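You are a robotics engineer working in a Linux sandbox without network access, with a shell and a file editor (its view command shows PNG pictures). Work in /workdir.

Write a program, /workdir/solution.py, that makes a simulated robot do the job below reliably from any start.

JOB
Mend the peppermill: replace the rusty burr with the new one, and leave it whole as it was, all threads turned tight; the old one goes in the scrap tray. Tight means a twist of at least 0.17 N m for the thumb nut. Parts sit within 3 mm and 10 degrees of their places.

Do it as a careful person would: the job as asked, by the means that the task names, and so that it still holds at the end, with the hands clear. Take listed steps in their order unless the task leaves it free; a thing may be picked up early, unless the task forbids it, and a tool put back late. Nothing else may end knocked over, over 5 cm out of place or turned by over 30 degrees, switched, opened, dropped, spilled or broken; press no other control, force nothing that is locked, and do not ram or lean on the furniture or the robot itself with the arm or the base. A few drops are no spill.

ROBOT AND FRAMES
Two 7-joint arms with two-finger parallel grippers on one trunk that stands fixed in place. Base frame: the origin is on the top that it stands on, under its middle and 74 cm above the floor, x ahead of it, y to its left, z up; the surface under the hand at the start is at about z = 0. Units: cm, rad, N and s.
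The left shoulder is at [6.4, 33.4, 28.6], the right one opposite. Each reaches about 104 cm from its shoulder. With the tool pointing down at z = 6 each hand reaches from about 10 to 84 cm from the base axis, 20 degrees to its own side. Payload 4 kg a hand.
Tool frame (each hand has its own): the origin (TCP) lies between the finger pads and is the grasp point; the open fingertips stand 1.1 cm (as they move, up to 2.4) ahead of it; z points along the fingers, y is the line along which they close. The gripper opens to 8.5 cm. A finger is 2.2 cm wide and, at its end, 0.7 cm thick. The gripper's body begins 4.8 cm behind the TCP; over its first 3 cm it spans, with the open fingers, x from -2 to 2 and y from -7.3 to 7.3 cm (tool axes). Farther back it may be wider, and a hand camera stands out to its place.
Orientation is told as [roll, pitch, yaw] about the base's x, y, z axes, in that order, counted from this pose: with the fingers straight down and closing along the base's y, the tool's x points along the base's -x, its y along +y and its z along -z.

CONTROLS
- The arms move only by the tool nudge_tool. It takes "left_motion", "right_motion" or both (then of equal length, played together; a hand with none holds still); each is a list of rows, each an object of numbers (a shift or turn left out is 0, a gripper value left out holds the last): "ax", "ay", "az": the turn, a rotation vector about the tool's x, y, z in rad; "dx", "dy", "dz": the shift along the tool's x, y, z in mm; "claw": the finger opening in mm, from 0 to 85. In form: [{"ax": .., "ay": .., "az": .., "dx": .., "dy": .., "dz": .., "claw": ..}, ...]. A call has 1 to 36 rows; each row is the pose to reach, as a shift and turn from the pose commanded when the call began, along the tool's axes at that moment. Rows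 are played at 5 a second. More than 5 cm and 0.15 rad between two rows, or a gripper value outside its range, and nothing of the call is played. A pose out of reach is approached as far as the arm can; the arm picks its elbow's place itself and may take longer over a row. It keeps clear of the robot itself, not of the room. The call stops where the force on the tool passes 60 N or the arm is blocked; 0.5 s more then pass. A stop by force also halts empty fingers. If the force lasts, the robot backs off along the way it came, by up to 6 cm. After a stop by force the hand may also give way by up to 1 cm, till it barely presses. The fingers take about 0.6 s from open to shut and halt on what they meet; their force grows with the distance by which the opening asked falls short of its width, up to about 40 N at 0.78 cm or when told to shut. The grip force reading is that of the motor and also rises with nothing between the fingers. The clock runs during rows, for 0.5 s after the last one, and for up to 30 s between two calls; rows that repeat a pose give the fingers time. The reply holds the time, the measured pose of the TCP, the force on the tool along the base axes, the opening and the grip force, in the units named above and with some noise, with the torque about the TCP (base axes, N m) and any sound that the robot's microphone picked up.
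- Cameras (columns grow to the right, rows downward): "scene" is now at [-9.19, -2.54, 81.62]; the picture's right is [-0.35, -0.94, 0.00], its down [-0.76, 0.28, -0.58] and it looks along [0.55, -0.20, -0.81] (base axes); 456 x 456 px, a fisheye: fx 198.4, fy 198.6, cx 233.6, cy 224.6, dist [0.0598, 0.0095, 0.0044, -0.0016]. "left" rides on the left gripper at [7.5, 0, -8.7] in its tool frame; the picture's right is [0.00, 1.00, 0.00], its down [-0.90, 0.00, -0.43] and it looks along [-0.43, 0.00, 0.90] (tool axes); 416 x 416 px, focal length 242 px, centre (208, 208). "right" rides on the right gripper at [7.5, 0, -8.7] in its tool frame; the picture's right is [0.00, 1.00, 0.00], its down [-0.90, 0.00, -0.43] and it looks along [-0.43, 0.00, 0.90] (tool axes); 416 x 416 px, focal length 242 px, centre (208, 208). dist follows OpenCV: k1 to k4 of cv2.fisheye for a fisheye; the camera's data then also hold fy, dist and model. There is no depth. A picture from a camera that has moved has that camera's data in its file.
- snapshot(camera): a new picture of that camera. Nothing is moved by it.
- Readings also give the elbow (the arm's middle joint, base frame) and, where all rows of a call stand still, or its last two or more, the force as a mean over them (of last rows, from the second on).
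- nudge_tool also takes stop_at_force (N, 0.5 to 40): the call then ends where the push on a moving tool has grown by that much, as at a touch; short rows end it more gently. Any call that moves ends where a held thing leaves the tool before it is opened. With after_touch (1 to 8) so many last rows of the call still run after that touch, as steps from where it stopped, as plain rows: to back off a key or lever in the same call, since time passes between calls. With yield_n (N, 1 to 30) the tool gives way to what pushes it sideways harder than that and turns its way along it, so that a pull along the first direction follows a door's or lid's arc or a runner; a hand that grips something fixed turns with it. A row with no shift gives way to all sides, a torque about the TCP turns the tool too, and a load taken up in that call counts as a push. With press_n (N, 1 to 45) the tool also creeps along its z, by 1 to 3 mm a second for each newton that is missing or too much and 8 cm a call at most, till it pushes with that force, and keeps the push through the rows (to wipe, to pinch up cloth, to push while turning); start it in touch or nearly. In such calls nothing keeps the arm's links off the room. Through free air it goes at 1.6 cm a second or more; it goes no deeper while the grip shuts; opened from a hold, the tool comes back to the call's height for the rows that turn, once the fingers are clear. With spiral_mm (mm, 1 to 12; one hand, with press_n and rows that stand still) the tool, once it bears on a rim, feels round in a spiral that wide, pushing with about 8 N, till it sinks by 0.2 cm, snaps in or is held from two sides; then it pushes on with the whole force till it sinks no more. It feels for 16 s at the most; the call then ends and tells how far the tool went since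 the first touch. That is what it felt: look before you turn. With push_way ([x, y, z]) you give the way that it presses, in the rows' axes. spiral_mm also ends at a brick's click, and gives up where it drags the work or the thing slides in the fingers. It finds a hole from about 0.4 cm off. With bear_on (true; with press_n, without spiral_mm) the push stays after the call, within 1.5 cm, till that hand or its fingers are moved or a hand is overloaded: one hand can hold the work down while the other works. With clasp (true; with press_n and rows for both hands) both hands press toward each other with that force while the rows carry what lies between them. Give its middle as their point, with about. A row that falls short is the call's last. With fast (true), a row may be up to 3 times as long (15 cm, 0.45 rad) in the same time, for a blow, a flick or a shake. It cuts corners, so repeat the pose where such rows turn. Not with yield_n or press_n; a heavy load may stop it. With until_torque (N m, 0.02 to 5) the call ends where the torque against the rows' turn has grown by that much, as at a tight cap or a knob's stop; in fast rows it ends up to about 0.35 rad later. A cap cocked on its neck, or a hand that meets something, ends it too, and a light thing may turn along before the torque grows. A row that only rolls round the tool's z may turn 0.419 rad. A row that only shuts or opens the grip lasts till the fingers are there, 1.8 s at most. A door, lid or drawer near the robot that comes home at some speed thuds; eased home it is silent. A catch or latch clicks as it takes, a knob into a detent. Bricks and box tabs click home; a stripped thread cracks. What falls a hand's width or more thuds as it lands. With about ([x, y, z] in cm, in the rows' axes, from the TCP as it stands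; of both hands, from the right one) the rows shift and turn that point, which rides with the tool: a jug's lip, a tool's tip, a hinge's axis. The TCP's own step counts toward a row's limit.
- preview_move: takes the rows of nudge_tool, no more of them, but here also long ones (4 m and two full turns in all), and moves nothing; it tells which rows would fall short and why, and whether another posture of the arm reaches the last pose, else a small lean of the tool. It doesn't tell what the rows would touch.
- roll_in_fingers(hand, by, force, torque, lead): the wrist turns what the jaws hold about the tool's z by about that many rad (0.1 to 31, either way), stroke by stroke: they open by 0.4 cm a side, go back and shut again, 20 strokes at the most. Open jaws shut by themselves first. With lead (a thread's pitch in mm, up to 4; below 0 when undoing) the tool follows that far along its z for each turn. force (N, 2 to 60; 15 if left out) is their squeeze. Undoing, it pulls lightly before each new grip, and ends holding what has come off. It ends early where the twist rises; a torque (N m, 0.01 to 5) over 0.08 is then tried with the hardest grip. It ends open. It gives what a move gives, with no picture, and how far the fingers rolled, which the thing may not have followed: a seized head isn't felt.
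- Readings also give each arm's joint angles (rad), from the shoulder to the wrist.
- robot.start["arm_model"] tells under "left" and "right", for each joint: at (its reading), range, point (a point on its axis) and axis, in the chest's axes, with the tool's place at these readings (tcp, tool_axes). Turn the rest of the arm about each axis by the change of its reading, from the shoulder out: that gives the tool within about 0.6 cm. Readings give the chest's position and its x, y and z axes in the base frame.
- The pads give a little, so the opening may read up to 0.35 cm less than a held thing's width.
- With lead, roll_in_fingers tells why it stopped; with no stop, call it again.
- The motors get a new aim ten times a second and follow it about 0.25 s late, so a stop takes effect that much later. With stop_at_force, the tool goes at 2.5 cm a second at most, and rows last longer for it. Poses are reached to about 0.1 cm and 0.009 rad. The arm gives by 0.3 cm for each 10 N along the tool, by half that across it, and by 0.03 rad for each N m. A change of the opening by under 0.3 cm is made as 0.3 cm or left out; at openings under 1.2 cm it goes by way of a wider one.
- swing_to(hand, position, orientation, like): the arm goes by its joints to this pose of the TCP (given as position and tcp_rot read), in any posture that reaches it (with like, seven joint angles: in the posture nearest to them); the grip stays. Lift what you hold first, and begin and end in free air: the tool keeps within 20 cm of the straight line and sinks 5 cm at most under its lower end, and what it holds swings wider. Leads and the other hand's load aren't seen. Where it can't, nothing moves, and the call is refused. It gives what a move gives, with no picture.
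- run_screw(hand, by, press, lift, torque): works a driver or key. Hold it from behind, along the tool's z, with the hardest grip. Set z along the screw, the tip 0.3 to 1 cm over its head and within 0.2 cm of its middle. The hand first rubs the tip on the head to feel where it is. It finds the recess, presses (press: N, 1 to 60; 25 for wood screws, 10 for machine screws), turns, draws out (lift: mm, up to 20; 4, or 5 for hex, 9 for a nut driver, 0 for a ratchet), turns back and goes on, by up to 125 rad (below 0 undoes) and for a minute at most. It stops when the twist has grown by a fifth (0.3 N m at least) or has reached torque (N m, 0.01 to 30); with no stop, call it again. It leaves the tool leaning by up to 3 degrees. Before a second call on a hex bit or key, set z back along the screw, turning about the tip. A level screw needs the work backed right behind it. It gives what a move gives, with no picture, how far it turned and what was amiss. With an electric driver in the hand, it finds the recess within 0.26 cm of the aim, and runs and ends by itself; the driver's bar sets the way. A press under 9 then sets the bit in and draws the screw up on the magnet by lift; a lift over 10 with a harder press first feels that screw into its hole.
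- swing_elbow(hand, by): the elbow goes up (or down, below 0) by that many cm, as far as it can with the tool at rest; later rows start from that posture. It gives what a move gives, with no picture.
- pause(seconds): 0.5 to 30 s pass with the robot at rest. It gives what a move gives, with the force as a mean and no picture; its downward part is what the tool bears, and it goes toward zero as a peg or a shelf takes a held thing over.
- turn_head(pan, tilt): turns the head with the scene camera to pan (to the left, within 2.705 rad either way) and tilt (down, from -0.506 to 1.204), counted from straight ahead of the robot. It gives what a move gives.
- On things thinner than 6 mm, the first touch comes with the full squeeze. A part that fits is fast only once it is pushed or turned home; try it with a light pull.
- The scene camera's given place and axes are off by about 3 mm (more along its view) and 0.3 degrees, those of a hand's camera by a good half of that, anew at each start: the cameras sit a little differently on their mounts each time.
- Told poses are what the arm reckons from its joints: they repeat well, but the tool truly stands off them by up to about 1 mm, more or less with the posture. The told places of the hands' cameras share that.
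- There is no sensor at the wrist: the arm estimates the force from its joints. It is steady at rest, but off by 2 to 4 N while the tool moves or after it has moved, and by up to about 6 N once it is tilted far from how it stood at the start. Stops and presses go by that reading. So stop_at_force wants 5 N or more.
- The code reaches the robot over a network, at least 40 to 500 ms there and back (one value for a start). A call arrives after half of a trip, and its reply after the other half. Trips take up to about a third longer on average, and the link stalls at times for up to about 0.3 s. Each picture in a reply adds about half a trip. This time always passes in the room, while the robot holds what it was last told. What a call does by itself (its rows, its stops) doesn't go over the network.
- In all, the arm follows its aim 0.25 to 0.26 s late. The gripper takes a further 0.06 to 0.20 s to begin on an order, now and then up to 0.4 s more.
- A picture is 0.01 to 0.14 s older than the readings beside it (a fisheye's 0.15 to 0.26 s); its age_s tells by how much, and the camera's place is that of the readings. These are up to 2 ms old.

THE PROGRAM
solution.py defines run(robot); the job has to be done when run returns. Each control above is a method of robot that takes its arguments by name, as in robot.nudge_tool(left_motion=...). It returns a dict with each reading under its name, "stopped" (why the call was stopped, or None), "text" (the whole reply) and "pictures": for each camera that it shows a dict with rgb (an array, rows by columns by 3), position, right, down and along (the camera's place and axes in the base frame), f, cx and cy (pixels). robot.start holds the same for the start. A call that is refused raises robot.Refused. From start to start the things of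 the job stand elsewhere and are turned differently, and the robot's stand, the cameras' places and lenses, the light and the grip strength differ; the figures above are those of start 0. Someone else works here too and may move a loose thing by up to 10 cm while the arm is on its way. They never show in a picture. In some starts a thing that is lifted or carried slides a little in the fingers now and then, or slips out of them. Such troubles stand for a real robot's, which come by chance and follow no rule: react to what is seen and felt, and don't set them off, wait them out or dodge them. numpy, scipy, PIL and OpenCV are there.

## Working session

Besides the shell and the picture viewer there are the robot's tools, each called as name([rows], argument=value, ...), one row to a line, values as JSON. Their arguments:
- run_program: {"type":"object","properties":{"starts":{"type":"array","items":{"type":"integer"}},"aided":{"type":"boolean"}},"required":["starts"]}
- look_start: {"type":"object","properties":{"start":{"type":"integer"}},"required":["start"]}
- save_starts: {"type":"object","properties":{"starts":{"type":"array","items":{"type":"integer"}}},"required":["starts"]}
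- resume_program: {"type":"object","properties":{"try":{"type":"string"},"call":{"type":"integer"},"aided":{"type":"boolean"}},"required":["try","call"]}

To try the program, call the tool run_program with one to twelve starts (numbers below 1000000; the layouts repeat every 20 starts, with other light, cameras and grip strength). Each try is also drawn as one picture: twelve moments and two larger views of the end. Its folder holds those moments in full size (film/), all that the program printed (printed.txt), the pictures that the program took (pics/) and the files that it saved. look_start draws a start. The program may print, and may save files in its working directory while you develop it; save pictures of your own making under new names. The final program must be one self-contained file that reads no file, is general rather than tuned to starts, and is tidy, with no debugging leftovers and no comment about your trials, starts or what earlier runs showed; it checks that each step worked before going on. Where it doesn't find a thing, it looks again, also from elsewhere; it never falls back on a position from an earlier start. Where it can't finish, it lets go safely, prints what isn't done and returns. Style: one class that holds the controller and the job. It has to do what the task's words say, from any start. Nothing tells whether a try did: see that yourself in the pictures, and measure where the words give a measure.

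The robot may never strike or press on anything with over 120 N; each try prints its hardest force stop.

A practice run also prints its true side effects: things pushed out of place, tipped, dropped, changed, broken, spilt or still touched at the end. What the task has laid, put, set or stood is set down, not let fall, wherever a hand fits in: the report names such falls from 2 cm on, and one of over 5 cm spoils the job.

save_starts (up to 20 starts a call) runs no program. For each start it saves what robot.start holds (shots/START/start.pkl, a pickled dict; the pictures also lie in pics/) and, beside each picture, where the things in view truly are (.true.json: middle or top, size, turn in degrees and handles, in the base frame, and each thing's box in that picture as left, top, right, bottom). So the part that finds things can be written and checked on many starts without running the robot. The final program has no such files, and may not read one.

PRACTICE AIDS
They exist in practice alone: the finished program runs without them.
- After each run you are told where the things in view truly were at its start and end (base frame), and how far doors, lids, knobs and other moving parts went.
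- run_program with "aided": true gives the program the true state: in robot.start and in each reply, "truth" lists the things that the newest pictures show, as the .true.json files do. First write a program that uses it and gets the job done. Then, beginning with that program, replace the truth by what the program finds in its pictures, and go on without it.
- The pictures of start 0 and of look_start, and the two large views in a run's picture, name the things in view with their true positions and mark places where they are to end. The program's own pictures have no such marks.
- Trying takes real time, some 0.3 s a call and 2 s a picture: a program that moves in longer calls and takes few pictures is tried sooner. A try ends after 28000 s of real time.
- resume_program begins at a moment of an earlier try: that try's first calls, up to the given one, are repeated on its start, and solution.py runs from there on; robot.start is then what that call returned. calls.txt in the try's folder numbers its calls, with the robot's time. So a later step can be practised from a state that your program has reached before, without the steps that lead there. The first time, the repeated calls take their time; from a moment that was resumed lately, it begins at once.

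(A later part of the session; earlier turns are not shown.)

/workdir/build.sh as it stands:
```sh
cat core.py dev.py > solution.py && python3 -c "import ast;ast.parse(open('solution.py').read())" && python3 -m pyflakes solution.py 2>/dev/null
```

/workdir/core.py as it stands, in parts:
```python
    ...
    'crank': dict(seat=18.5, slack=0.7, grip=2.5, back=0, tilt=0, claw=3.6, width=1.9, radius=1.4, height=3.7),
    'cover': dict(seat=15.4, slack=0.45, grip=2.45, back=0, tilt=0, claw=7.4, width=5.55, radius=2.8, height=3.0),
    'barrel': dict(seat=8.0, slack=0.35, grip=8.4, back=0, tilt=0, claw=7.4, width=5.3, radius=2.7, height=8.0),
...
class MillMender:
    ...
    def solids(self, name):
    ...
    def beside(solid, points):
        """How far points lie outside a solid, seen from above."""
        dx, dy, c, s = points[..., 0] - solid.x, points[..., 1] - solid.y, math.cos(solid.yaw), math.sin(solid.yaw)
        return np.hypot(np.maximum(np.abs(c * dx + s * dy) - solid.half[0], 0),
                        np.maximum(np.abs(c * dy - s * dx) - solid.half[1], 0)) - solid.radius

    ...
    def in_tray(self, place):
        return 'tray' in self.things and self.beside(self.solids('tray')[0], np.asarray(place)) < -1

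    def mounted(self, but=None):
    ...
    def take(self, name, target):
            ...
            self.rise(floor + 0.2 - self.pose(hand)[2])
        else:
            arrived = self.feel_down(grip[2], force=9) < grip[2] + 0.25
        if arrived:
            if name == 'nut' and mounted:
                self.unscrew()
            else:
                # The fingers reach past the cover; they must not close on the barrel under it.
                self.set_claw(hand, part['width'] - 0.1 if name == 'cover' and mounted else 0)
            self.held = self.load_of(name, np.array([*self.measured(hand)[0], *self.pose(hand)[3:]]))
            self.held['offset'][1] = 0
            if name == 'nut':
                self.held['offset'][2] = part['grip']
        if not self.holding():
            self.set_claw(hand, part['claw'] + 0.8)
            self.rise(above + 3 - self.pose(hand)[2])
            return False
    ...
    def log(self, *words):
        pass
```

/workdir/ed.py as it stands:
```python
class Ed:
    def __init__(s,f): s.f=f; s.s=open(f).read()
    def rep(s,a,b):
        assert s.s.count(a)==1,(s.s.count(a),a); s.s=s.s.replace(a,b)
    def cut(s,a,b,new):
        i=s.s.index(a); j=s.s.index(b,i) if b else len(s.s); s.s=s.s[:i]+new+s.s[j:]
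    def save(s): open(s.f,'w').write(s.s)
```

run_program(starts=[208,212,218,211], aided=true)

```text
start 208: the program ran to its end; ended at 316 s after 161 calls; force stops 0; side effects: none; picture: runs/023_start208/film.png
truly, at the start (base frame, cm): new burr middle [71.0, -25.4, 1.4], turned -71.0 degrees; mill barrel middle [55.0, -16.0, 12.0], turned 0.0 degrees; domed cover middle [55.0, -16.0, 16.9], turned 0.0 degrees; mill crank middle [58.7, -16.0, 20.4], turned 0.0 degrees; thumb nut middle [55.0, -16.0, 20.8], turned 0.0 degrees; mill scrap top [85.5, -20.6, 0.4], turned 35.0 degrees; leaflet middle [35.4, 10.4, 13.3], turned -1.0 degrees; pepper mill base middle [55.0, -16.0, 10.3], turned 0.0 degrees
truly, at the end (base frame, cm): mill barrel middle [41.3, -24.1, 4.0], turned 45.0 degrees; domed cover middle [48.5, -31.2, 1.5], turned 23.0 degrees; mill crank middle [61.8, -30.0, 1.9], turned 0.0 degrees; mill scrap top [85.6, -20.6, 0.4], turned 35.0 degrees; white pizza box left front ear middle [29.6, 52.5, 0.2], turned to -0.0 degrees (shut 90.0, open 0.0); white pizza box front wall middle [29.8, 41.0, 0.2], turned to -0.0 degrees (shut 90.0, open 0.0); white pizza box wall top middle [27.0, 41.0, 0.2], turned to -0.0 degrees (shut 90.0, open 0.0); white pizza box inner wall middle [24.3, 41.0, 0.2], turned to 0.0 degrees (shut 90.0, open 0.0); white pizza box left side middle [41.8, 52.6, 0.2], turned to 0.0 degrees (shut 90.0, open 0.0); white pizza box middle [41.8, 41.0, 0.2], turned -90.0 degrees; white pizza box right front ear middle [29.6, 29.4, 0.2], turned to -0.0 degrees (shut 90.0, open 0.0)
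truly, parts that move: white pizza box right side turns from 90 (shut) to 0 (open) degrees: 0 at the start, 0 to 0 on the way, 0 at the end; white pizza box right back ear turns from 90 (shut) to 0 (open) degrees: 0 at the start, 0 to 0 on the way, 0 at the end; white pizza box right front ear turns from 90 (shut) to 0 (open) degrees: -0 at the start, -0 to -0 on the way, -0 at the end; white pizza box back wall turns from 90 (shut) to 0 (open) degrees: -0 at the start, -0 to -0 on the way, -0 at the end; white pizza box right lid wing turns from 90 (shut) to 0 (open) degrees: 0 at the start, 0 to 0 on the way, 0 at the end; white pizza box lid turns from 90 (shut) to 0 (open) degrees: 0 at the start, 0 to 0 on the way, 0 at the end; white pizza box left back ear turns from 90 (shut) to 0 (open) degrees: 0 at the start, 0 to 0 on the way, 0 at the end; white pizza box front wall turns from 90 (shut) to 0 (open) degrees: -0 at the start, -0 to -0 on the way, -0 at the end
Stopped: neither hand finds a way to move the old burr.
Not done: old burr to the tray, new burr to the mill, barrel to the mill, cover to the mill, crank to the mill, nut to the mill
real 325 cpu 21 []

start 212: the program ran to its end; ended at 312 s after 221 calls; force stops 0; side effects: none; picture: runs/023_start212/film.png
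truly, at the start (base frame, cm): new burr middle [37.9, 39.7, 1.4], turned 50.0 degrees; mill barrel middle [55.0, 36.0, 12.0], turned -180.0 degrees; domed cover middle [55.0, 36.0, 16.9], turned -180.0 degrees; mill crank middle [51.3, 36.0, 20.4], turned -180.0 degrees; thumb nut middle [55.0, 36.0, 20.8], turned -180.0 degrees; mill scrap top [34.5, 30.2, 0.4], turned 174.0 degrees; leaflet middle [29.0, 10.9, 13.3], turned 0.0 degrees; white pizza box right lid wing middle [44.2, -10.4, 0.2], turned to 0.0 degrees (shut 90.0, open 0.0); meat pide middle [19.5, -7.5, 2.1], turned 2.0 degrees
truly, at the end (base frame, cm): new burr middle [37.9, 39.7, 1.4], turned 50.0 degrees; mill barrel middle [54.9, 35.8, 12.0], turned -179.0 degrees; domed cover middle [54.9, 35.9, 16.9], turned -178.0 degrees; mill crank middle [66.2, 26.1, 1.9], turned -135.0 degrees; thumb nut middle [54.5, 49.1, 1.1], turned -154.0 degrees; mill scrap top [34.5, 30.2, 0.4], turned 174.0 degrees; scrap tray middle [34.5, 30.2, 1.1], turned 174.0 degrees
truly, parts that move: white pizza box right lid wing turns from 90 (shut) to 0 (open) degrees: 0 at the start, 0 to 0 on the way, 0 at the end; white pizza box lid turns from 90 (shut) to 0 (open) degrees: 0 at the start, 0 to 0 on the way, 0 at the end; white pizza box right back ear turns from 90 (shut) to 0 (open) degrees: 0 at the start, 0 to 0 on the way, 0 at the end; white pizza box lid flap turns from 90 (shut) to 0 (open) degrees: 0 at the start, 0 to 0 on the way, 0 at the end; white pizza box back wall turns from 90 (shut) to 0 (open) degrees: -0 at the start, -0 to -0 on the way, -0 at the end; white pizza box left lid wing turns from 90 (shut) to 0 (open) degrees: 0 at the start, 0 to 0 on the way, 0 at the end; white pizza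 box left back ear turns from 90 (shut) to 0 (open) degrees: 0 at the start, 0 to 0 on the way, 0 at the end; white pizza box left side turns from 90 (shut) to 0 (open) degrees: 0 at the start, 0 to 0 on the way, 0 at the end
Stopped: the cover does not get to the table.
Not done: cover to the table, barrel to the table, old burr to the tray, new burr to the mill, barrel to the mill, cover to the mill, crank to the mill, nut to the mill
real 321 cpu 25 ['search cover', 'search cover', 'search cover', 'search cover', 'search cover', 'search cover', 'search cover', 'search cover']

start 218: the program ran to its end; ended at 292 s after 176 calls; force stops 0; side effects: none; picture: runs/023_start218/film.png
truly, at the start (base frame, cm): new burr middle [2.5, -21.7, 1.4], turned -130.0 degrees; mill barrel middle [14.0, 5.0, 12.0], turned -90.0 degrees; domed cover middle [14.0, 5.0, 16.9], turned -90.0 degrees; mill crank middle [14.0, 1.3, 20.4], turned -90.0 degrees; thumb nut middle [14.0, 5.0, 20.8], turned -90.0 degrees; mill scrap top [19.8, -9.6, 0.4], turned -50.0 degrees; leaflet middle [37.2, 25.5, 13.3], turned -74.0 degrees; leaflet middle [39.1, -21.0, 13.3], turned 90.0 degrees; white pizza box right side middle [59.4, 18.1, 0.2], turned to 0.0 degrees (shut 90.0, open 0.0); white pizza box right back ear middle [59.5, 6.1, 0.2], turned to 0.0 degrees (shut 90.0, open 0.0); white pizza box right front ear middle [59.5, 30.4, 0.2], turned to -0.0 degrees (shut 90.0, open 0.0); white pizza box middle [71.0, 18.1, 0.2], turned 180.0 degrees; white pizza box right lid wing middle [60.4, -5.8, 0.2], turned to 0.0 degrees (shut 90.0, open 0.0); pepper mill base middle [14.0, 5.0, 10.3], turned -90.0 degrees
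truly, at the end (base frame, cm): new burr middle [2.5, -21.7, 1.4], turned -130.0 degrees; mill barrel middle [-4.4, 13.1, 4.0], turned -157.0 degrees; domed cover middle [-4.2, 23.9, 1.5], turned -112.0 degrees; mill crank middle [17.2, 19.2, 1.9], turned 0.0 degrees; thumb nut middle [2.7, 17.9, 1.1], turned -63.0 degrees; rusty burr middle [19.6, -9.6, 1.8], turned -112.0 degrees; mill scrap top [19.8, -9.6, 0.4], turned -50.0 degrees; leaflet middle [37.2, 25.5, 13.3], turned -74.0 degrees; leaflet middle [39.1, -21.0, 13.3], turned 90.0 degrees
truly, parts that move: white pizza box right side turns from 90 (shut) to 0 (open) degrees: 0 at the start, 0 to 0 on the way, 0 at the end; white pizza box right back ear turns from 90 (shut) to 0 (open) degrees: 0 at the start, 0 to 0 on the way, 0 at the end; white pizza box right front ear turns from 90 (shut) to 0 (open) degrees: -0 at the start, -0 to -0 on the way, -0 at the end; white pizza box right lid wing turns from 90 (shut) to 0 (open) degrees: 0 at the start, 0 to 0 on the way, 0 at the end; white pizza box front wall turns from 90 (shut) to 0 (open) degrees: -0 at the start, -0 to -0 on the way, -0 at the end; white pizza box wall top turns from 90 (shut) to 0 (open) degrees: -0 at the start, -0 to -0 on the way, -0 at the end; white pizza box inner wall turns from 90 (shut) to 0 (open) degrees: 0 at the start, 0 to 0 on the way, 0 at the end
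Stopped: neither hand finds a way to move the old burr.
Not done: old burr to the tray, new burr to the mill, barrel to the mill, cover to the mill, crank to the mill, nut to the mill
real 315 cpu 22 ['search cover']

start 211: the program ran to its end; ended at 276 s after 161 calls; force stops 0; side effects: none; picture: runs/023_start211/film.png
truly, at the start (base frame, cm): new burr middle [44.9, 38.6, 1.4], turned -56.0 degrees; mill barrel middle [55.0, 36.0, 12.0], turned 180.0 degrees; domed cover middle [55.0, 36.0, 16.9], turned 180.0 degrees; mill crank middle [51.3, 36.0, 20.4], turned 180.0 degrees; thumb nut middle [55.0, 36.0, 20.8], turned -180.0 degrees; mill scrap top [27.8, 43.9, 0.4], turned 147.0 degrees; leaflet middle [29.0, 10.9, 13.3], turned 0.0 degrees; scrap tray middle [27.8, 43.9, 1.1], turned 147.0 degrees; pepper mill base middle [55.0, 36.0, 10.3], turned 180.0 degrees
truly, at the end (base frame, cm): mill barrel middle [68.8, 45.4, 4.0], turned 136.0 degrees; domed cover middle [70.0, 34.6, 1.5], turned 136.0 degrees; rusty burr middle [27.5, 43.9, 1.8], turned 135.0 degrees; mill scrap top [27.8, 43.8, 0.4], turned 147.0 degrees; scrap tray middle [27.8, 43.8, 1.1], turned 147.0 degrees
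truly, parts that move: white pizza box right lid wing turns from 90 (shut) to 0 (open) degrees: 0 at the start, 0 to 0 on the way, 0 at the end; white pizza box lid turns from 90 (shut) to 0 (open) degrees: 0 at the start, 0 to 0 on the way, 0 at the end; white pizza box lid flap turns from 90 (shut) to 0 (open) degrees: 0 at the start, 0 to 0 on the way, 0 at the end; white pizza box right back ear turns from 90 (shut) to 0 (open) degrees: 0 at the start, 0 to 0 on the way, 0 at the end; white pizza box back wall turns from 90 (shut) to 0 (open) degrees: -0 at the start, -0 to -0 on the way, -0 at the end; white pizza box left lid wing turns from 90 (shut) to 0 (open) degrees: 0 at the start, 0 to 0 on the way, 0 at the end; white pizza box left back ear turns from 90 (shut) to 0 (open) degrees: 0 at the start, 0 to 0 on the way, 0 at the end; white pizza box left side turns from 90 (shut) to 0 (open) degrees: 0 at the start, 0 to 0 on the way, 0 at the end
Stopped: neither hand finds a way to move the old burr.
Not done: old burr to the tray, new burr to the mill, barrel to the mill, cover to the mill, crank to the mill, nut to the mill
real 299 cpu 22 []
```

```bash
cd /workdir && cat > lg.sh <<'EOF'
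# usage: lg.sh run  -> the events of a run
grep -v '^ *[0-9.]*   \. \|PIC\|   fit ' runs/$1/log.txt | cut -c1-${2:-170}
EOF
sh lg.sh 023_start208; sh lg.sh 023_start212 | head -60
```

```text
  48.1 CAL [ 54.97 -15.83   0.11  -0.18   0.05] [-0.  -0.3  0.2  0.3] 0.09
  48.1 FOUND mill [ 54.97 -15.83   0.     0.  ] err [-0.03  0.17  0.    0.06] tilt 0
  48.1 FOUND tray [ 85.84 -20.55   0.     0.6 ] err [ 0.34  0.05  0.   -0.69] tilt 0
  48.1 FOUND new burr [ 71.1  -25.33   0.     0.  ] err [0.1  0.07 0.   0.  ] tilt 0
  48.1 TRANSFER nut table
  62.7   mounted? nut [19.7   0.52 97.78 75.55]
  62.7 SPOT nut True [ 54.97 -15.81  19.7    0.01] err [-0.03  0.19  0.    0.  ] tilt 0 | mill [ 54.97 -15.81   0.     0.01] err [-0.03  0.19  0.    0.47] tilt 0
 175.4   slid nut -0.48 0.37
 175.4 OVER table True [in hand [0.18, -0.01, -0.42] tilt 0] 
 185.1 SPOT nut True [ 41.07 -15.31   0.    -0.37] err [-0.03  0.19  0.   -0.  ] tilt 0 | mill 
 185.1 TRANSFER crank table
 192.5   mounted? crank [18.5   0.43 76.91 39.29]
 192.5 SPOT crank True [ 55.01 -15.79  18.5   -0.  ] err [-0.01  0.21  0.   -0.18] tilt 5 | mill [ 55.01 -15.79   0.    -0.  ] err [ 0.01  0.21  0.   -0.18] tilt 0
 205.3   slid crank -0.07 0.22
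 205.3 OVER table True [in hand [-0.1, 0.02, -0.13] tilt 5] 
 214.8 SPOT crank True [ 58.09 -29.92   0.     0.  ] err [0.01 0.08 0.   0.13] tilt 0 | mill 
 214.8 TRANSFER cover table
 220.1   mounted? cover [15.4   0.6  75.8  48.42]
 220.1 SPOT cover True [ 55.01 -15.78  15.4    0.  ] err [0.01 0.12 0.   0.  ] tilt 0 | mill [ 55.01 -15.78   0.     0.  ] err [0.01 0.22 0.   0.18] tilt 0
 234.3   slid cover -0.44 0.39
 234.3 OVER table True [in hand [-0.02, -0.07, 0.09] tilt 5] 
 243.3 SPOT cover True [ 48.49 -31.     0.     0.4 ] err [-0.01  0.2   0.   -0.  ] tilt 0 | mill 
 243.3 TRANSFER barrel table
 247.3   mounted? barrel [ 8.    0.65 85.85 21.87]
 247.3 SPOT barrel True [ 54.99 -15.76   8.     0.02] err [-0.01  0.14  0.    0.  ] tilt 0 | mill [ 54.99 -15.76   0.     0.02] err [-0.01  0.24  0.    0.89] tilt 0
 262.6   slid barrel 0.0 0.59
 262.6 OVER table True [in hand [-0.14, 0.04, -0.02] tilt 1] 
 271.9 SPOT barrel True [ 41.27 -23.93   0.     0.8 ] err [-0.03  0.17  0.    0.  ] tilt 0 | mill 
 271.9 TRANSFER old burr tray
 277.6   mounted? old burr [ 8.7   0.5  66.37 48.63]
 277.6 SPOT old burr True [ 55.04 -15.74   8.7    0.  ] err [0.04 0.16 0.   0.  ] tilt 0 | mill [ 55.04 -15.74   0.     0.  ] err [0.04 0.26 0.   0.04] tilt 0
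 300.0   slid old burr -0.13 0.52
 300.0 OVER tray True [in hand [-0.04, -0.08, 0.09] tilt 0] [ 85.72 -20.55   0.     0.61] err [0.22 0.05 0.   0.18] tilt 0
 309.6 SPOT old burr True [ 86.24 -20.72   0.    -0.41] err [ 0.24 -0.12 -0.4  -0.  ] tilt 0 | mill 
  41.6 CAL [54.89 35.88 -0.02 -0.04 -0.07] [179.5 179.3 179.3 179.7] 0.03
  41.6 FOUND mill [54.89 35.88  0.    3.13] err [-0.11 -0.12  0.   -0.57] tilt 0
  41.6 FOUND tray [34.41 30.01  0.    3.04] err [-0.09 -0.19  0.   -0.03] tilt 0
  41.6 FOUND new burr [37.87 39.6   0.    3.13] err [-0.03 -0.1   0.    0.  ] tilt 0
  41.6 TRANSFER nut table
  56.2   mounted? nut [19.7   0.39 96.84 87.38]
  56.2 SPOT nut True [54.87 35.91 19.7   3.14] err [-0.13 -0.09  0.   -0.  ] tilt 0 | mill [54.87 35.91  0.    3.14] err [-0.13 -0.09  0.   -0.22] tilt 0
 153.4   slid nut 0.13 0.3
 153.4 OVER table True [in hand [-0.07, 0.03, 0.04] tilt 0] 
 159.8 SPOT nut True [54.39 48.97  0.    3.03] err [-0.11 -0.13  0.   -0.  ] tilt 0 | mill 
 159.8 TRANSFER crank table
 165.4   mounted? crank [18.5   0.46 95.25 69.7 ]
 165.4 SPOT crank True [54.89 35.74 18.5   3.15] err [-0.09 -0.13  0.   -0.75] tilt 5 | mill [54.89 35.74  0.    3.15] err [-0.01 -0.16  0.   -0.75] tilt 0
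 175.4   slid crank 0.09 0.36
 175.4 OVER table True [in hand [-0.01, 0.02, 0.02] tilt 4] 
 182.9 SPOT crank True [68.77 28.66  0.    3.91] err [-0.06 -0.07  0.   -0.77] tilt 0 | mill 
 182.9 TRANSFER cover table
 186.6   mounted? cover [15.4   0.59 72.29 54.34]
 186.6 SPOT cover True [54.86 35.74 15.4   3.15] err [-0.04 -0.16  0.   -0.  ] tilt 0 | mill [54.86 35.74  0.    3.15] err [-0.04 -0.16  0.   -0.26] tilt 0
 195.9 LOST cover
 195.9 SEARCH cover
 202.7   mounted? cover [15.4   0.55 69.31 62.12]
 202.7 SEARCHED cover [54.81 35.76 15.4   3.15] err [-0.09 -0.14  0.   -0.  ] tilt 0
 204.9   mounted? cover [15.4   0.52 66.11 54.51]
 204.9 SPOT cover True [54.83 35.76 15.4   3.16] err [-0.07 -0.14  0.   -0.  ] tilt 0 | mill [54.83 35.76  0.    3.16] err [-0.07 -0.14  0.    0.02] tilt 0
 213.6 LOST cover
 213.6 SEARCH cover
 217.7   mounted? cover [15.4   0.54 64.61 57.49]
 217.7 SEARCHED cover [54.81 35.71 15.4   3.15] err [-0.09 -0.19  0.    0.  ] tilt 0
 219.9   mounted? cover [15.4   0.52 66.66 56.13]
 219.9 SPOT cover True [54.83 35.73 15.4   3.15] err [-0.07 -0.17  0.    0.  ] tilt 0 | mill [54.83 35.73  0.    3.15] err [-0.07 -0.17  0.   -0.31] tilt 0
 228.7 LOST cover
 228.7 SEARCH cover
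 233.0   mounted? cover [15.4   0.56 69.6  63.2 ]
 233.0 SEARCHED cover [54.81 35.71 15.4   3.15] err [-0.09 -0.19  0.    0.  ] tilt 0
 234.4   mounted? cover [15.4   0.53 70.45 59.5 ]
 234.4 SPOT cover True [54.83 35.74 15.4   3.16] err [-0.07 -0.16  0.    0.  ] tilt 0 | mill [54.83 35.74  0.    3.16] err [-0.07 -0.16  0.   -0.06] tilt 0
 243.2 LOST cover
 243.2 SEARCH cover
 248.1   mounted? cover [15.4   0.55 66.   58.93]
 248.1 SEARCHED cover [54.81 35.72 15.4   3.15] err [-0.09 -0.08  0.    0.  ] tilt 0
 249.7   mounted? cover [15.4   0.52 70.94 61.2 ]
 249.7 SPOT cover True [54.81 35.72 15.4   3.15] err [-0.09 -0.08  0.    0.  ] tilt 0 | mill [54.81 35.72  0.    3.15] err [-0.09 -0.18  0.   -0.58] tilt 0
 260.0 LOST cover
 260.0 SEARCH cover
 264.1   mounted? cover [15.4   0.54 62.75 55.67]
 264.1 SEARCHED cover [54.85 35.74 15.4   3.15] err [-0.05 -0.16  0.    0.  ] tilt 0
 266.3   mounted? cover [15.4   0.52 69.98 59.52]
 266.3 SPOT cover True [54.83 35.74 15.4   3.15] err [-0.07 -0.16  0.    0.  ] tilt 0 | mill [54.83 35.74  0.    3.15] err [-0.07 -0.16  0.   -0.53] tilt 0
 274.8 LOST cover
 274.8 SEARCH cover
 278.8   mounted? cover [15.4   0.54 67.19 59.76]
 278.8 SEARCHED cover [54.8  35.74 15.4   3.15] err [-0.   -0.16  0.   -0.  ] tilt 0
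 281.0   mounted? cover [15.4   0.55 65.76 54.53]
 281.0 SPOT cover True [54.78 35.77 15.4   3.16] err [-0.02 -0.13  0.   -0.  ] tilt 0 | mill [54.78 35.77  0.    3.16] err [-0.12 -0.13  0.   -0.02] tilt 0
 289.6 LOST cover
 289.6 SEARCH cover
 293.5   mounted? cover [15.4   0.54 66.49 60.38]
 293.5 SEARCHED cover [54.78 35.72 15.4   3.15] err [-0.12 -0.08  0.    0.  ] tilt 0
 295.7   mounted? cover [15.4   0.52 69.28 58.86]
```

```bash
cd /workdir && sh lg.sh 023_start218 | tail -32; sh lg.sh 023_start211 | tail -22
```

```text
 153.6 OVER table True [in hand [0.03, -0.02, -0.05] tilt 0] 
 162.1 SPOT nut True [ 2.57 17.95  0.    4.87] err [-0.13  0.05  0.   -0.  ] tilt 0 | mill 
 162.1 TRANSFER crank table
 167.2   mounted? crank [18.5   0.44 87.21 62.7 ]
 167.2 SPOT crank True [13.69  5.11 18.5   4.73] err [-0.14 -0.07  0.   -0.25] tilt 5 | mill [13.69  5.11  0.    4.73] err [-0.11  0.01  0.   -0.14] tilt 0
 178.3   slid crank -0.24 0.39
 178.3 OVER table True [in hand [0.06, 0.0, -0.31] tilt 5] 
 186.3 SPOT crank True [13.31 19.23  0.    6.28] err [-0.17  0.03  0.   -0.21] tilt 0 | mill 
 186.3 TRANSFER cover table
 190.7   mounted? cover [15.4   0.55 60.39 37.76]
 190.7 SPOT cover True [13.64  5.14 15.4   4.73] err [-0.16  0.04  0.   -0.  ] tilt 0 | mill [13.64  5.14  0.    4.73] err [-0.16  0.04  0.   -0.27] tilt 0
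 199.4 LOST cover
 199.4 SEARCH cover
 205.5   mounted? cover [15.4   0.5  55.18 42.69]
 205.5 SEARCHED cover [13.57  5.09 15.4   4.73] err [-0.33 -0.01  0.    0.  ] tilt 0
 207.3   mounted? cover [15.4   0.47 56.08 42.17]
 207.3 SPOT cover True [13.62  5.11 15.4   4.72] err [-0.28  0.01  0.   -0.  ] tilt 0 | mill [13.62  5.11  0.    4.72] err [-0.18  0.01  0.   -0.5 ] tilt 0
 220.3   slid cover -0.09 0.54
 220.3 OVER table True [in hand [-0.22, -0.03, 0.01] tilt 0] 
 228.8 SPOT cover True [-4.4  23.96  0.    4.31] err [-0.2   0.06  0.   -0.  ] tilt 0 | mill 
 228.8 TRANSFER barrel table
 232.9   mounted? barrel [ 8.    0.62 82.93 19.12]
 232.9 SPOT barrel True [13.67  5.06  8.    4.73] err [-0.13 -0.04  0.   -0.  ] tilt 0 | mill [13.67  5.06  0.    4.73] err [-0.13 -0.04  0.   -0.14] tilt 0
 247.1   slid barrel -0.03 0.32
 247.1 OVER table True [in hand [-0.17, -0.01, 0.03] tilt 0] 
 255.4 SPOT barrel True [-4.62 13.17  0.    3.54] err [-0.22  0.07  0.   -0.  ] tilt 0 | mill 
 255.4 TRANSFER old burr tray
 258.9   mounted? old burr [ 8.7   0.46 60.29 43.74]
 258.9 SPOT old burr True [13.69  5.08  8.7   4.74] err [-0.11 -0.02  0.    0.  ] tilt 0 | mill [13.69  5.08  0.    4.74] err [-0.11 -0.02  0.    0.46] tilt 0
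 278.1   slid old burr -0.04 0.34
 278.1 OVER tray True [in hand [-0.01, -0.01, -0.02] tilt 0] [19.48 -9.74  0.    5.4 ] err [-0.32 -0.14  0.   -0.37] tilt 0
 285.7 SPOT old burr True [19.26 -9.95  0.    4.33] err [-0.34 -0.35 -0.4   0.  ] tilt 0 | mill 
 172.7 SPOT crank True [54.99 36.07 18.5   3.14] err [-0.09  0.07  0.   -0.21] tilt 5 | mill [54.99 36.07  0.    3.14] err [-0.01  0.07  0.   -0.21] tilt 0
 183.4   slid crank -0.18 0.27
 183.4 OVER table True [in hand [0.06, -0.02, -0.19] tilt 5] 
 190.9 SPOT crank True [61.72 22.84  0.    3.92] err [-0.01  0.11  0.   -0.21] tilt 0 | mill 
 190.9 TRANSFER cover table
 194.8   mounted? cover [15.4   0.57 75.43 57.99]
 194.8 SPOT cover True [54.99 36.08 15.4   3.14] err [-0.01  0.08  0.   -0.  ] tilt 0 | mill [54.99 36.08  0.    3.14] err [-0.01  0.08  0.   -0.24] tilt 0
 208.1   slid cover 0.04 0.52
 208.1 OVER table True [in hand [-0.12, 0.05, -0.03] tilt 0] 
 216.8 SPOT cover True [70.01 34.69  0.    2.36] err [ 0.01  0.09  0.   -0.  ] tilt 0 | mill 
 216.8 TRANSFER barrel table
 220.7   mounted? barrel [ 8.    0.67 95.96 33.56]
 220.7 SPOT barrel True [55.01 36.05  8.    3.14] err [ 0.01  0.05  0.   -0.  ] tilt 0 | mill [55.01 36.05  0.    3.14] err [ 0.01  0.05  0.   -0.11] tilt 0
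 234.6   slid barrel 0.04 0.52
 234.6 OVER table True [in hand [-0.13, 0.08, 0.08] tilt 0] 
 242.1 SPOT barrel True [68.74 45.54  0.    2.36] err [-0.06  0.14  0.   -0.  ] tilt 0 | mill 
 242.1 TRANSFER old burr tray
 244.6   mounted? old burr [ 8.7   0.49 60.52 42.21]
 244.6 SPOT old burr True [54.99 36.05  8.7   3.14] err [-0.01  0.05  0.   -0.  ] tilt 0 | mill [54.99 36.05  0.    3.14] err [-0.01  0.05  0.   -0.32] tilt 0
 264.8   slid old burr 0.07 0.48
 264.8 OVER tray True [in hand [-0.09, 0.03, 0.01] tilt 1] [27.49 43.78  0.    2.56] err [-0.31 -0.12  0.   -0.34] tilt 0
 272.8 SPOT old burr True [27.05 43.84  0.    2.35] err [-0.45 -0.06 -0.4  -0.  ] tilt 0 | mill 
```

```bash
cd /workdir && awk '/SPOT cover/{c++} c==1' runs/023_start212/log.txt | head -14 | cut -c1-260; echo; for r in 218 208 211; do awk '/SPOT cover/{c++} c==1' runs/023_start$r/log.txt | head -9 | cut -c1-260; echo; done
```

```text
 186.6 SPOT cover True [54.86 35.74 15.4   3.15] err [-0.04 -0.16  0.   -0.  ] tilt 0 | mill [54.86 35.74  0.    3.15] err [-0.04 -0.16  0.   -0.26] tilt 0
 188.9   . nudge l  [54.92, 35.67, 21.63] [0.002, -0.002, -2.744] F [0.2, 0.5, 1.7] w 7.39 q [0.0, 0.5, 0.1, 1.5, -0.1, 1.2, -0.3] e [26.0, 33.0, 65.0]  
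 191.3   . nudge l {'stop_at_force': 9} [54.9, 35.71, 17.86] [0.002, -0.004, -2.744] F [0.4, -0.7, 2.0] w 7.39 q [0.0, 0.5, 0.1, 1.6, -0.1, 1.1, -0.3] e [28.0, 33.0, 64.0]  
 192.4   . nudge l  [54.87, 35.78, 17.81] [0.0, -0.004, -2.744] F [-0.5, 1.8, 1.6] w 5.57 q [0.0, 0.5, 0.1, 1.6, -0.1, 1.1, -0.3] e [28.0, 33.0, 64.0]  
 194.7   . nudge l  [54.84, 35.71, 25.6] [0.002, -0.002, -2.744] F [0.4, -1.2, 1.2] w 5.52 q [0.0, 0.5, 0.1, 1.4, -0.1, 1.3, -0.3] e [25.0, 33.0, 66.0]  [in hand [0.18, -0.17, 7.79] tilt 0]
 195.9   . nudge l  [54.84, 35.7, 25.57] [0.002, -0.004, -2.744] F [0.7, -0.9, 1.1] w 0.0 q [0.0, 0.5, 0.1, 1.4, -0.1, 1.3, -0.3] e [25.0, 33.0, 66.0]  [in hand [0.2, -0.18, 7.76] tilt 0]
 195.9 LOST cover
 195.9 SEARCH cover
 197.3   . nudge l  [54.84, 35.69, 25.56] [0.002, -0.004, -2.744] F [0.8, -0.9, 1.4] w 8.47 q [0.0, 0.5, 0.1, 1.4, -0.1, 1.3, -0.3] e [25.0, 33.0, 66.0]  
 198.8   . pause l {'seconds': 1.0} [54.84, 35.69, 25.56] [0.002, -0.004, -2.744] F [0.9, -1.1, 1.2] w 8.47 q [0.0, 0.5, 0.1, 1.4, -0.1, 1.3, -0.3] e [25.0, 33.0, 66.0]  
 202.7   . nudge l  [54.87, 35.67, 31.49] [-0.004, -0.004, -0.73] F [0.5, -1.7, 0.3] w 8.47 q [0.3, 0.5, 0.6, 1.3, -0.2, 1.5, -2.1] e [25.0, 28.0, 66.0]  
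 202.7 PIC 17 search cover
 202.7   fit mill [54.81 35.76  0.    3.15] 1 0.61 0.38
 202.7   mounted? cover [15.4   0.55 69.31 62.12]

 190.7 SPOT cover True [13.64  5.14 15.4   4.73] err [-0.16  0.04  0.   -0.  ] tilt 0 | mill [13.64  5.14  0.    4.73] err [-0.16  0.04  0.   -0.27] tilt 0
 192.5   . nudge r  [13.55, 5.17, 21.55] [0.002, 0.0, -0.769] F [-0.9, 0.8, 0.4] w 7.4 q [1.2, 0.3, -0.2, 1.8, 0.1, 1.0, 0.9] e [11.0, -22.0, 69.0]  
 194.9   . nudge r {'stop_at_force': 9} [13.58, 5.13, 17.83] [0.002, 0.0, -0.768] F [-0.2, 1.7, 2.3] w 7.4 q [1.2, 0.4, -0.2, 1.9, 0.1, 0.9, 0.9] e [11.0, -20.0, 68.0]  
 196.0   . nudge r  [13.6, 5.14, 17.85] [0.003, 0.0, -0.768] F [0.6, 2.2, 2.2] w 5.47 q [1.2, 0.4, -0.2, 1.9, 0.1, 0.9, 0.9] e [11.0, -20.0, 68.0]  
 198.2   . nudge r  [13.57, 5.08, 25.57] [0.004, 0.002, -0.77] F [-0.1, 0.8, -1.0] w 5.47 q [1.2, 0.2, -0.2, 1.7, 0.0, 1.1, 1.0] e [10.0, -24.0, 69.0]  [in hand [-0.21, 0.2, 7.72] tilt 0]
 199.4   . nudge r  [13.57, 5.1, 25.53] [0.002, 0.0, -0.768] F [-0.1, 0.8, -1.0] w 0.0 q [1.2, 0.2, -0.2, 1.7, 0.0, 1.1, 1.0] e [10.0, -23.0, 69.0]  [in hand [-0.21, 0.21, 7.68] tilt 0]
 199.4 LOST cover
 199.4 SEARCH cover
 200.9   . nudge r  [13.58, 5.09, 25.53] [0.002, 0.0, -0.768] F [-0.1, 0.8, -1.1] w 8.52 q [1.2, 0.2, -0.2, 1.7, 0.0, 1.1, 1.0] e [10.0, -23.0, 69.0]  

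 220.1 SPOT cover True [ 55.01 -15.78  15.4    0.  ] err [0.01 0.12 0.   0.  ] tilt 0 | mill [ 55.01 -15.78   0.     0.  ] err [0.01 0.22 0.   0.18] tilt 0
 222.5   . nudge r  [54.97, -15.8, 21.52] [-0.002, -0.002, -2.751] F [0.7, 2.9, 0.2] w 7.4 q [0.3, 0.6, -0.1, 1.4, 0.1, 1.2, -0.0] e [28.0, -28.0, 64.0]  
 225.2   . nudge r {'stop_at_force': 9} [55.0, -15.76, 17.81] [-0.002, -0.002, -2.751] F [2.3, 2.2, 1.5] w 7.4 q [0.3, 0.6, -0.1, 1.4, 0.1, 1.1, -0.0] e [30.0, -27.0, 63.0]  
 226.6   . nudge r  [55.08, -15.87, 17.81] [0.0, 0.0, -2.751] F [2.0, 0.0, 1.4] w 5.53 q [0.3, 0.6, -0.1, 1.4, 0.1, 1.1, -0.0] e [30.0, -27.0, 63.0]  
 229.1   . nudge r  [54.94, -15.75, 25.5] [-0.002, 0.002, -2.749] F [1.2, 1.8, -2.1] w 5.56 q [0.3, 0.5, -0.1, 1.3, 0.1, 1.3, 0.0] e [27.0, -28.0, 65.0]  [in hand [-0.03, 0.04, 0.59] tilt 5]
 230.2   . nudge r  [54.94, -15.79, 25.5] [-0.002, 0.004, -2.749] F [1.0, 1.8, -1.7] w 5.56 q [0.3, 0.5, -0.1, 1.3, 0.1, 1.3, 0.0] e [27.0, -28.0, 65.0]  [in hand [-0.02, -0.0, 0.59] tilt 5]
 232.2   . nudge r  [51.72, -23.5, 25.57] [-0.001, 0.005, -2.749] F [0.6, 1.6, -1.4] w 5.56 q [0.1, 0.4, -0.1, 1.5, 0.1, 1.2, 0.1] e [23.0, -32.0, 67.0]  [in hand [0.0, -0.0, 0.56] tilt 5]
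 234.3   . nudge r  [48.38, -31.22, 6.34] [0.001, 0.005, -2.353] F [1.1, 2.6, -0.4] w 5.56 q [-0.1, 0.6, -0.2, 1.9, 0.2, 0.6, 0.6] e [30.0, -36.0, 63.0]  [in hand [-0.02, -0.07, 0.63] tilt 5]
 234.3 PIC 17 over table cover

 194.8 SPOT cover True [54.99 36.08 15.4   3.14] err [-0.01  0.08  0.   -0.  ] tilt 0 | mill [54.99 36.08  0.    3.14] err [-0.01  0.08  0.   -0.24] tilt 0
 196.6   . nudge l  [54.99, 36.05, 21.57] [0.0, 0.0, -1.578] F [0.2, -2.3, -0.4] w 7.4 q [0.2, 0.5, 0.4, 1.5, -0.2, 1.2, -1.3] e [27.0, 30.0, 65.0]  
 199.2   . nudge l {'stop_at_force': 9} [55.03, 36.06, 17.83] [-0.002, 0.0, -1.578] F [0.4, -1.8, -1.4] w 7.4 q [0.2, 0.6, 0.4, 1.6, -0.2, 1.1, -1.3] e [28.0, 29.0, 64.0]  
 200.2   . nudge l  [55.03, 36.06, 17.87] [0.0, 0.0, -1.578] F [0.8, -1.8, -1.3] w 5.6 q [0.2, 0.6, 0.4, 1.6, -0.2, 1.1, -1.3] e [28.0, 29.0, 64.0]  
 202.5   . nudge l  [55.03, 36.05, 25.62] [0.0, 0.002, -1.578] F [0.3, -1.3, -1.3] w 5.6 q [0.2, 0.5, 0.4, 1.4, -0.2, 1.3, -1.3] e [26.0, 30.0, 66.0]  [in hand [-0.07, -0.03, -0.05] tilt 0]
 203.8   . nudge l  [55.04, 36.07, 25.56] [0.0, 0.0, -1.578] F [0.3, -1.4, -1.3] w 5.6 q [0.2, 0.5, 0.4, 1.4, -0.2, 1.3, -1.3] e [26.0, 30.0, 66.0]  [in hand [-0.09, -0.04, -0.01] tilt 0]
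 205.9   . nudge l  [62.44, 35.39, 25.56] [0.0, 0.0, -1.578] F [0.5, -2.4, -0.2] w 5.6 q [0.2, 0.7, 0.4, 1.1, -0.2, 1.4, -1.4] e [32.0, 30.0, 62.0]  [in hand [-0.11, -0.04, -0.01] tilt 0]
 208.1   . nudge l  [69.93, 34.7, 6.44] [-0.002, 0.002, -2.354] F [1.3, -1.1, -0.6] w 5.6 q [0.0, 1.0, 0.2, 1.0, -0.2, 1.1, -0.7] e [42.0, 32.0, 51.0]  [in hand [-0.12, 0.05, -0.03] tilt 0]
 208.1 PIC 17 over table cover
```

```bash
cd /workdir && grep -n "'cover'" core_v1.py | head; for r in 102 103 104 106 110 111 117 118; do awk '/SPOT cover/{c++} c==1' runs/022_start$r/log.txt | grep -v PIC | sed -n '3,6p' | sed -e 's/ q \[[^]]*\] e \[[^]]*\]//' | cut -c1-200; echo; done
```

```text
25:    'cover': dict(seat=15.4, grip=2.6, back=0, tilt=0, claw=7.4, width=5.55, radius=2.8, height=3.0),
59:    'cover': [(lathe((0.55, 3.001)), None),
593:                cost = 20.0 * (turn > 0 and name in ('barrel', 'cover'))
876:        for name in ('nut', 'crank', 'cover', 'barrel'):
879:        for name in ('new burr', 'barrel', 'cover', 'crank', 'nut'):
 180.4   . nudge l {'stop_at_force': 9} [55.03, 36.01, 17.65] [0.002, -0.003, -1.965] F [1.7, -0.2, 1.2] w 7.39  
 182.2   . nudge l  [55.02, 36.01, 17.65] [0.003, -0.003, -1.965] F [1.8, -0.3, 1.4] w 5.57  
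 184.5   . nudge l  [55.03, 35.99, 25.39] [0.003, -0.002, -1.965] F [1.5, 1.5, -0.9] w 5.5  [in hand [0.02, -0.04, -0.06] tilt 0]
 186.4   . nudge l  [63.12, 37.22, 25.28] [0.0, -0.006, -2.552] F [-0.3, 0.1, -1.2] w 5.47  [in hand [0.0, 0.01, 0.03] tilt 0]

 191.6   . nudge l {'stop_at_force': 9} [55.13, 35.98, 17.58] [-0.002, 0.003, -1.969] F [0.9, -0.3, 1.1] w 7.43  
 193.4   . nudge l  [55.14, 35.98, 17.63] [-0.002, 0.003, -1.969] F [0.7, 0.6, 0.8] w 5.56  
 195.8   . nudge l  [55.14, 35.99, 25.39] [-0.002, 0.003, -1.969] F [-1.1, 0.9, -0.2] w 5.56  [in hand [-0.02, -0.04, 0.06] tilt 0]
 197.5   . nudge l  [59.03, 43.19, 25.33] [0.0, 0.0, -2.161] F [-0.2, 0.2, -1.5] w 5.56  [in hand [-0.01, -0.03, -0.0] tilt 0]

 187.3   . nudge r {'stop_at_force': 9} [50.08, -20.95, 17.61] [0.0, 0.002, -3.138] F [-0.1, 0.6, 1.5] w 7.45  
 189.9   . nudge r  [50.04, -20.94, 17.62] [0.0, 0.003, -3.138] F [1.1, 0.7, 1.9] w 5.59  
 192.3   . nudge r  [49.93, -20.95, 25.38] [0.0, 0.003, -3.138] F [-0.7, 0.4, -0.9] w 5.59  [in hand [-0.1, 0.05, -0.04] tilt 0]
 194.5   . nudge r  [44.43, -26.69, 25.31] [0.0, 0.002, -3.138] F [-2.1, 0.5, -1.0] w 5.59  [in hand [-0.09, 0.01, -0.01] tilt 0]

 191.1   . nudge r {'stop_at_force': 9} [55.15, -16.01, 17.57] [0.002, -0.003, -2.751] F [-0.1, 0.6, 1.8] w 7.45  
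 192.8   . nudge r  [55.14, -16.0, 17.62] [0.002, -0.002, -2.751] F [0.0, 0.6, 1.8] w 5.51  
 195.1   . nudge r  [55.12, -16.02, 25.41] [0.002, -0.002, -2.751] F [-0.2, 2.6, -0.2] w 5.51  [in hand [-0.1, 0.02, -0.01] tilt 0]
 196.8   . nudge r  [48.82, -21.25, 25.36] [0.0, 0.005, -2.941] F [-2.3, 1.1, -0.4] w 5.51  [in hand [-0.1, 0.03, 0.04] tilt 0]

 171.8   . nudge l {'stop_at_force': 9} [55.03, 35.91, 17.62] [0.0, 0.004, -2.752] F [0.6, -1.3, 1.9] w 7.44  
 173.5   . nudge l  [55.0, 35.93, 17.62] [-0.002, 0.004, -2.75] F [0.2, -1.4, 1.1] w 5.52  
 175.8   . nudge l  [54.99, 35.97, 25.37] [-0.002, 0.004, -2.75] F [0.1, -1.2, -2.6] w 5.52  [in hand [-0.11, 0.03, -0.05] tilt 0]
 177.3   . nudge l  [58.96, 43.25, 25.37] [0.0, 0.0, -2.751] F [-0.5, -0.8, -0.7] w 5.52  [in hand [-0.06, 0.02, 0.05] tilt 0]

 186.2   . nudge l {'stop_at_force': 9} [54.93, 35.85, 17.54] [0.002, -0.003, -1.967] F [0.0, -0.6, -0.6] w 7.44  
 187.9   . nudge l  [55.0, 35.82, 17.58] [0.002, -0.001, -1.969] F [0.5, 0.0, -1.1] w 5.56  
 190.2   . nudge l  [54.92, 35.89, 25.28] [0.003, -0.001, -1.969] F [0.5, 0.8, -3.5] w 5.56  [in hand [0.06, -0.07, -0.0] tilt 0]
 191.9   . nudge l  [61.98, 40.06, 25.25] [0.0, 0.002, -2.157] F [-0.4, -1.3, -1.8] w 5.56  [in hand [0.09, -0.06, 0.07] tilt 0]

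 182.0   . nudge r {'stop_at_force': 9} [13.95, 5.0, 17.61] [0.002, 0.002, 0.394] F [-0.4, -0.3, -0.9] w 7.4  
 183.6   . nudge r  [13.96, 4.98, 17.65] [0.0, 0.002, 0.394] F [0.1, -0.4, -0.7] w 5.52  
 185.8   . nudge r  [13.96, 5.0, 25.4] [0.002, 0.0, 0.394] F [-0.6, -1.3, -2.1] w 5.52  [in hand [0.01, -0.02, -0.05] tilt 0]
 188.9   . nudge r  [16.74, 16.92, 25.39] [-0.003, 0.0, -0.977] F [-0.2, -0.9, -1.8] w 5.52  [in hand [-0.01, 0.05, 0.04] tilt 0]

 181.2   . nudge r {'stop_at_force': 9} [13.98, 5.01, 17.65] [0.0, 0.002, 2.356] F [0.5, 0.4, 0.6] w 7.44  
 182.9   . nudge r  [13.98, 5.01, 17.69] [-0.002, 0.0, 2.356] F [0.0, 0.6, 0.3] w 5.41  
 185.1 SHIFTED mill barrel [14.0, 5.0, 12.0] -> [14.0, 4.9, 19.7] -90.0 -90.0 tilt 0
 185.1   . nudge r  [13.99, 4.93, 25.38] [-0.002, 0.0, 2.356] F [0.2, 0.7, -2.6] w 5.41  [in hand [0.01, 0.02, -0.01] tilt 0]
```

```bash
cd /workdir && cat > e1.py <<'EOF'
from ed import Ed
e=Ed('core.py')
e.rep("""        return 'tray' in self.things and self.beside(self.solids('tray')[0], np.asarray(place)) < -1
""","""        return 'tray' in self.things and self.beside(self.solids('tray')[0]._replace(half=(3, 3)), np.asarray(place)) < 0
""")
e.rep("grip=2.45,","grip=2.55,")
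e.rep("part['width'] - 0.1 if name == 'cover'","part['width'] - 0.4 if name == 'cover'")
e.save()
EOF
python3 e1.py; sh build.sh
```

```text
(no output)
```

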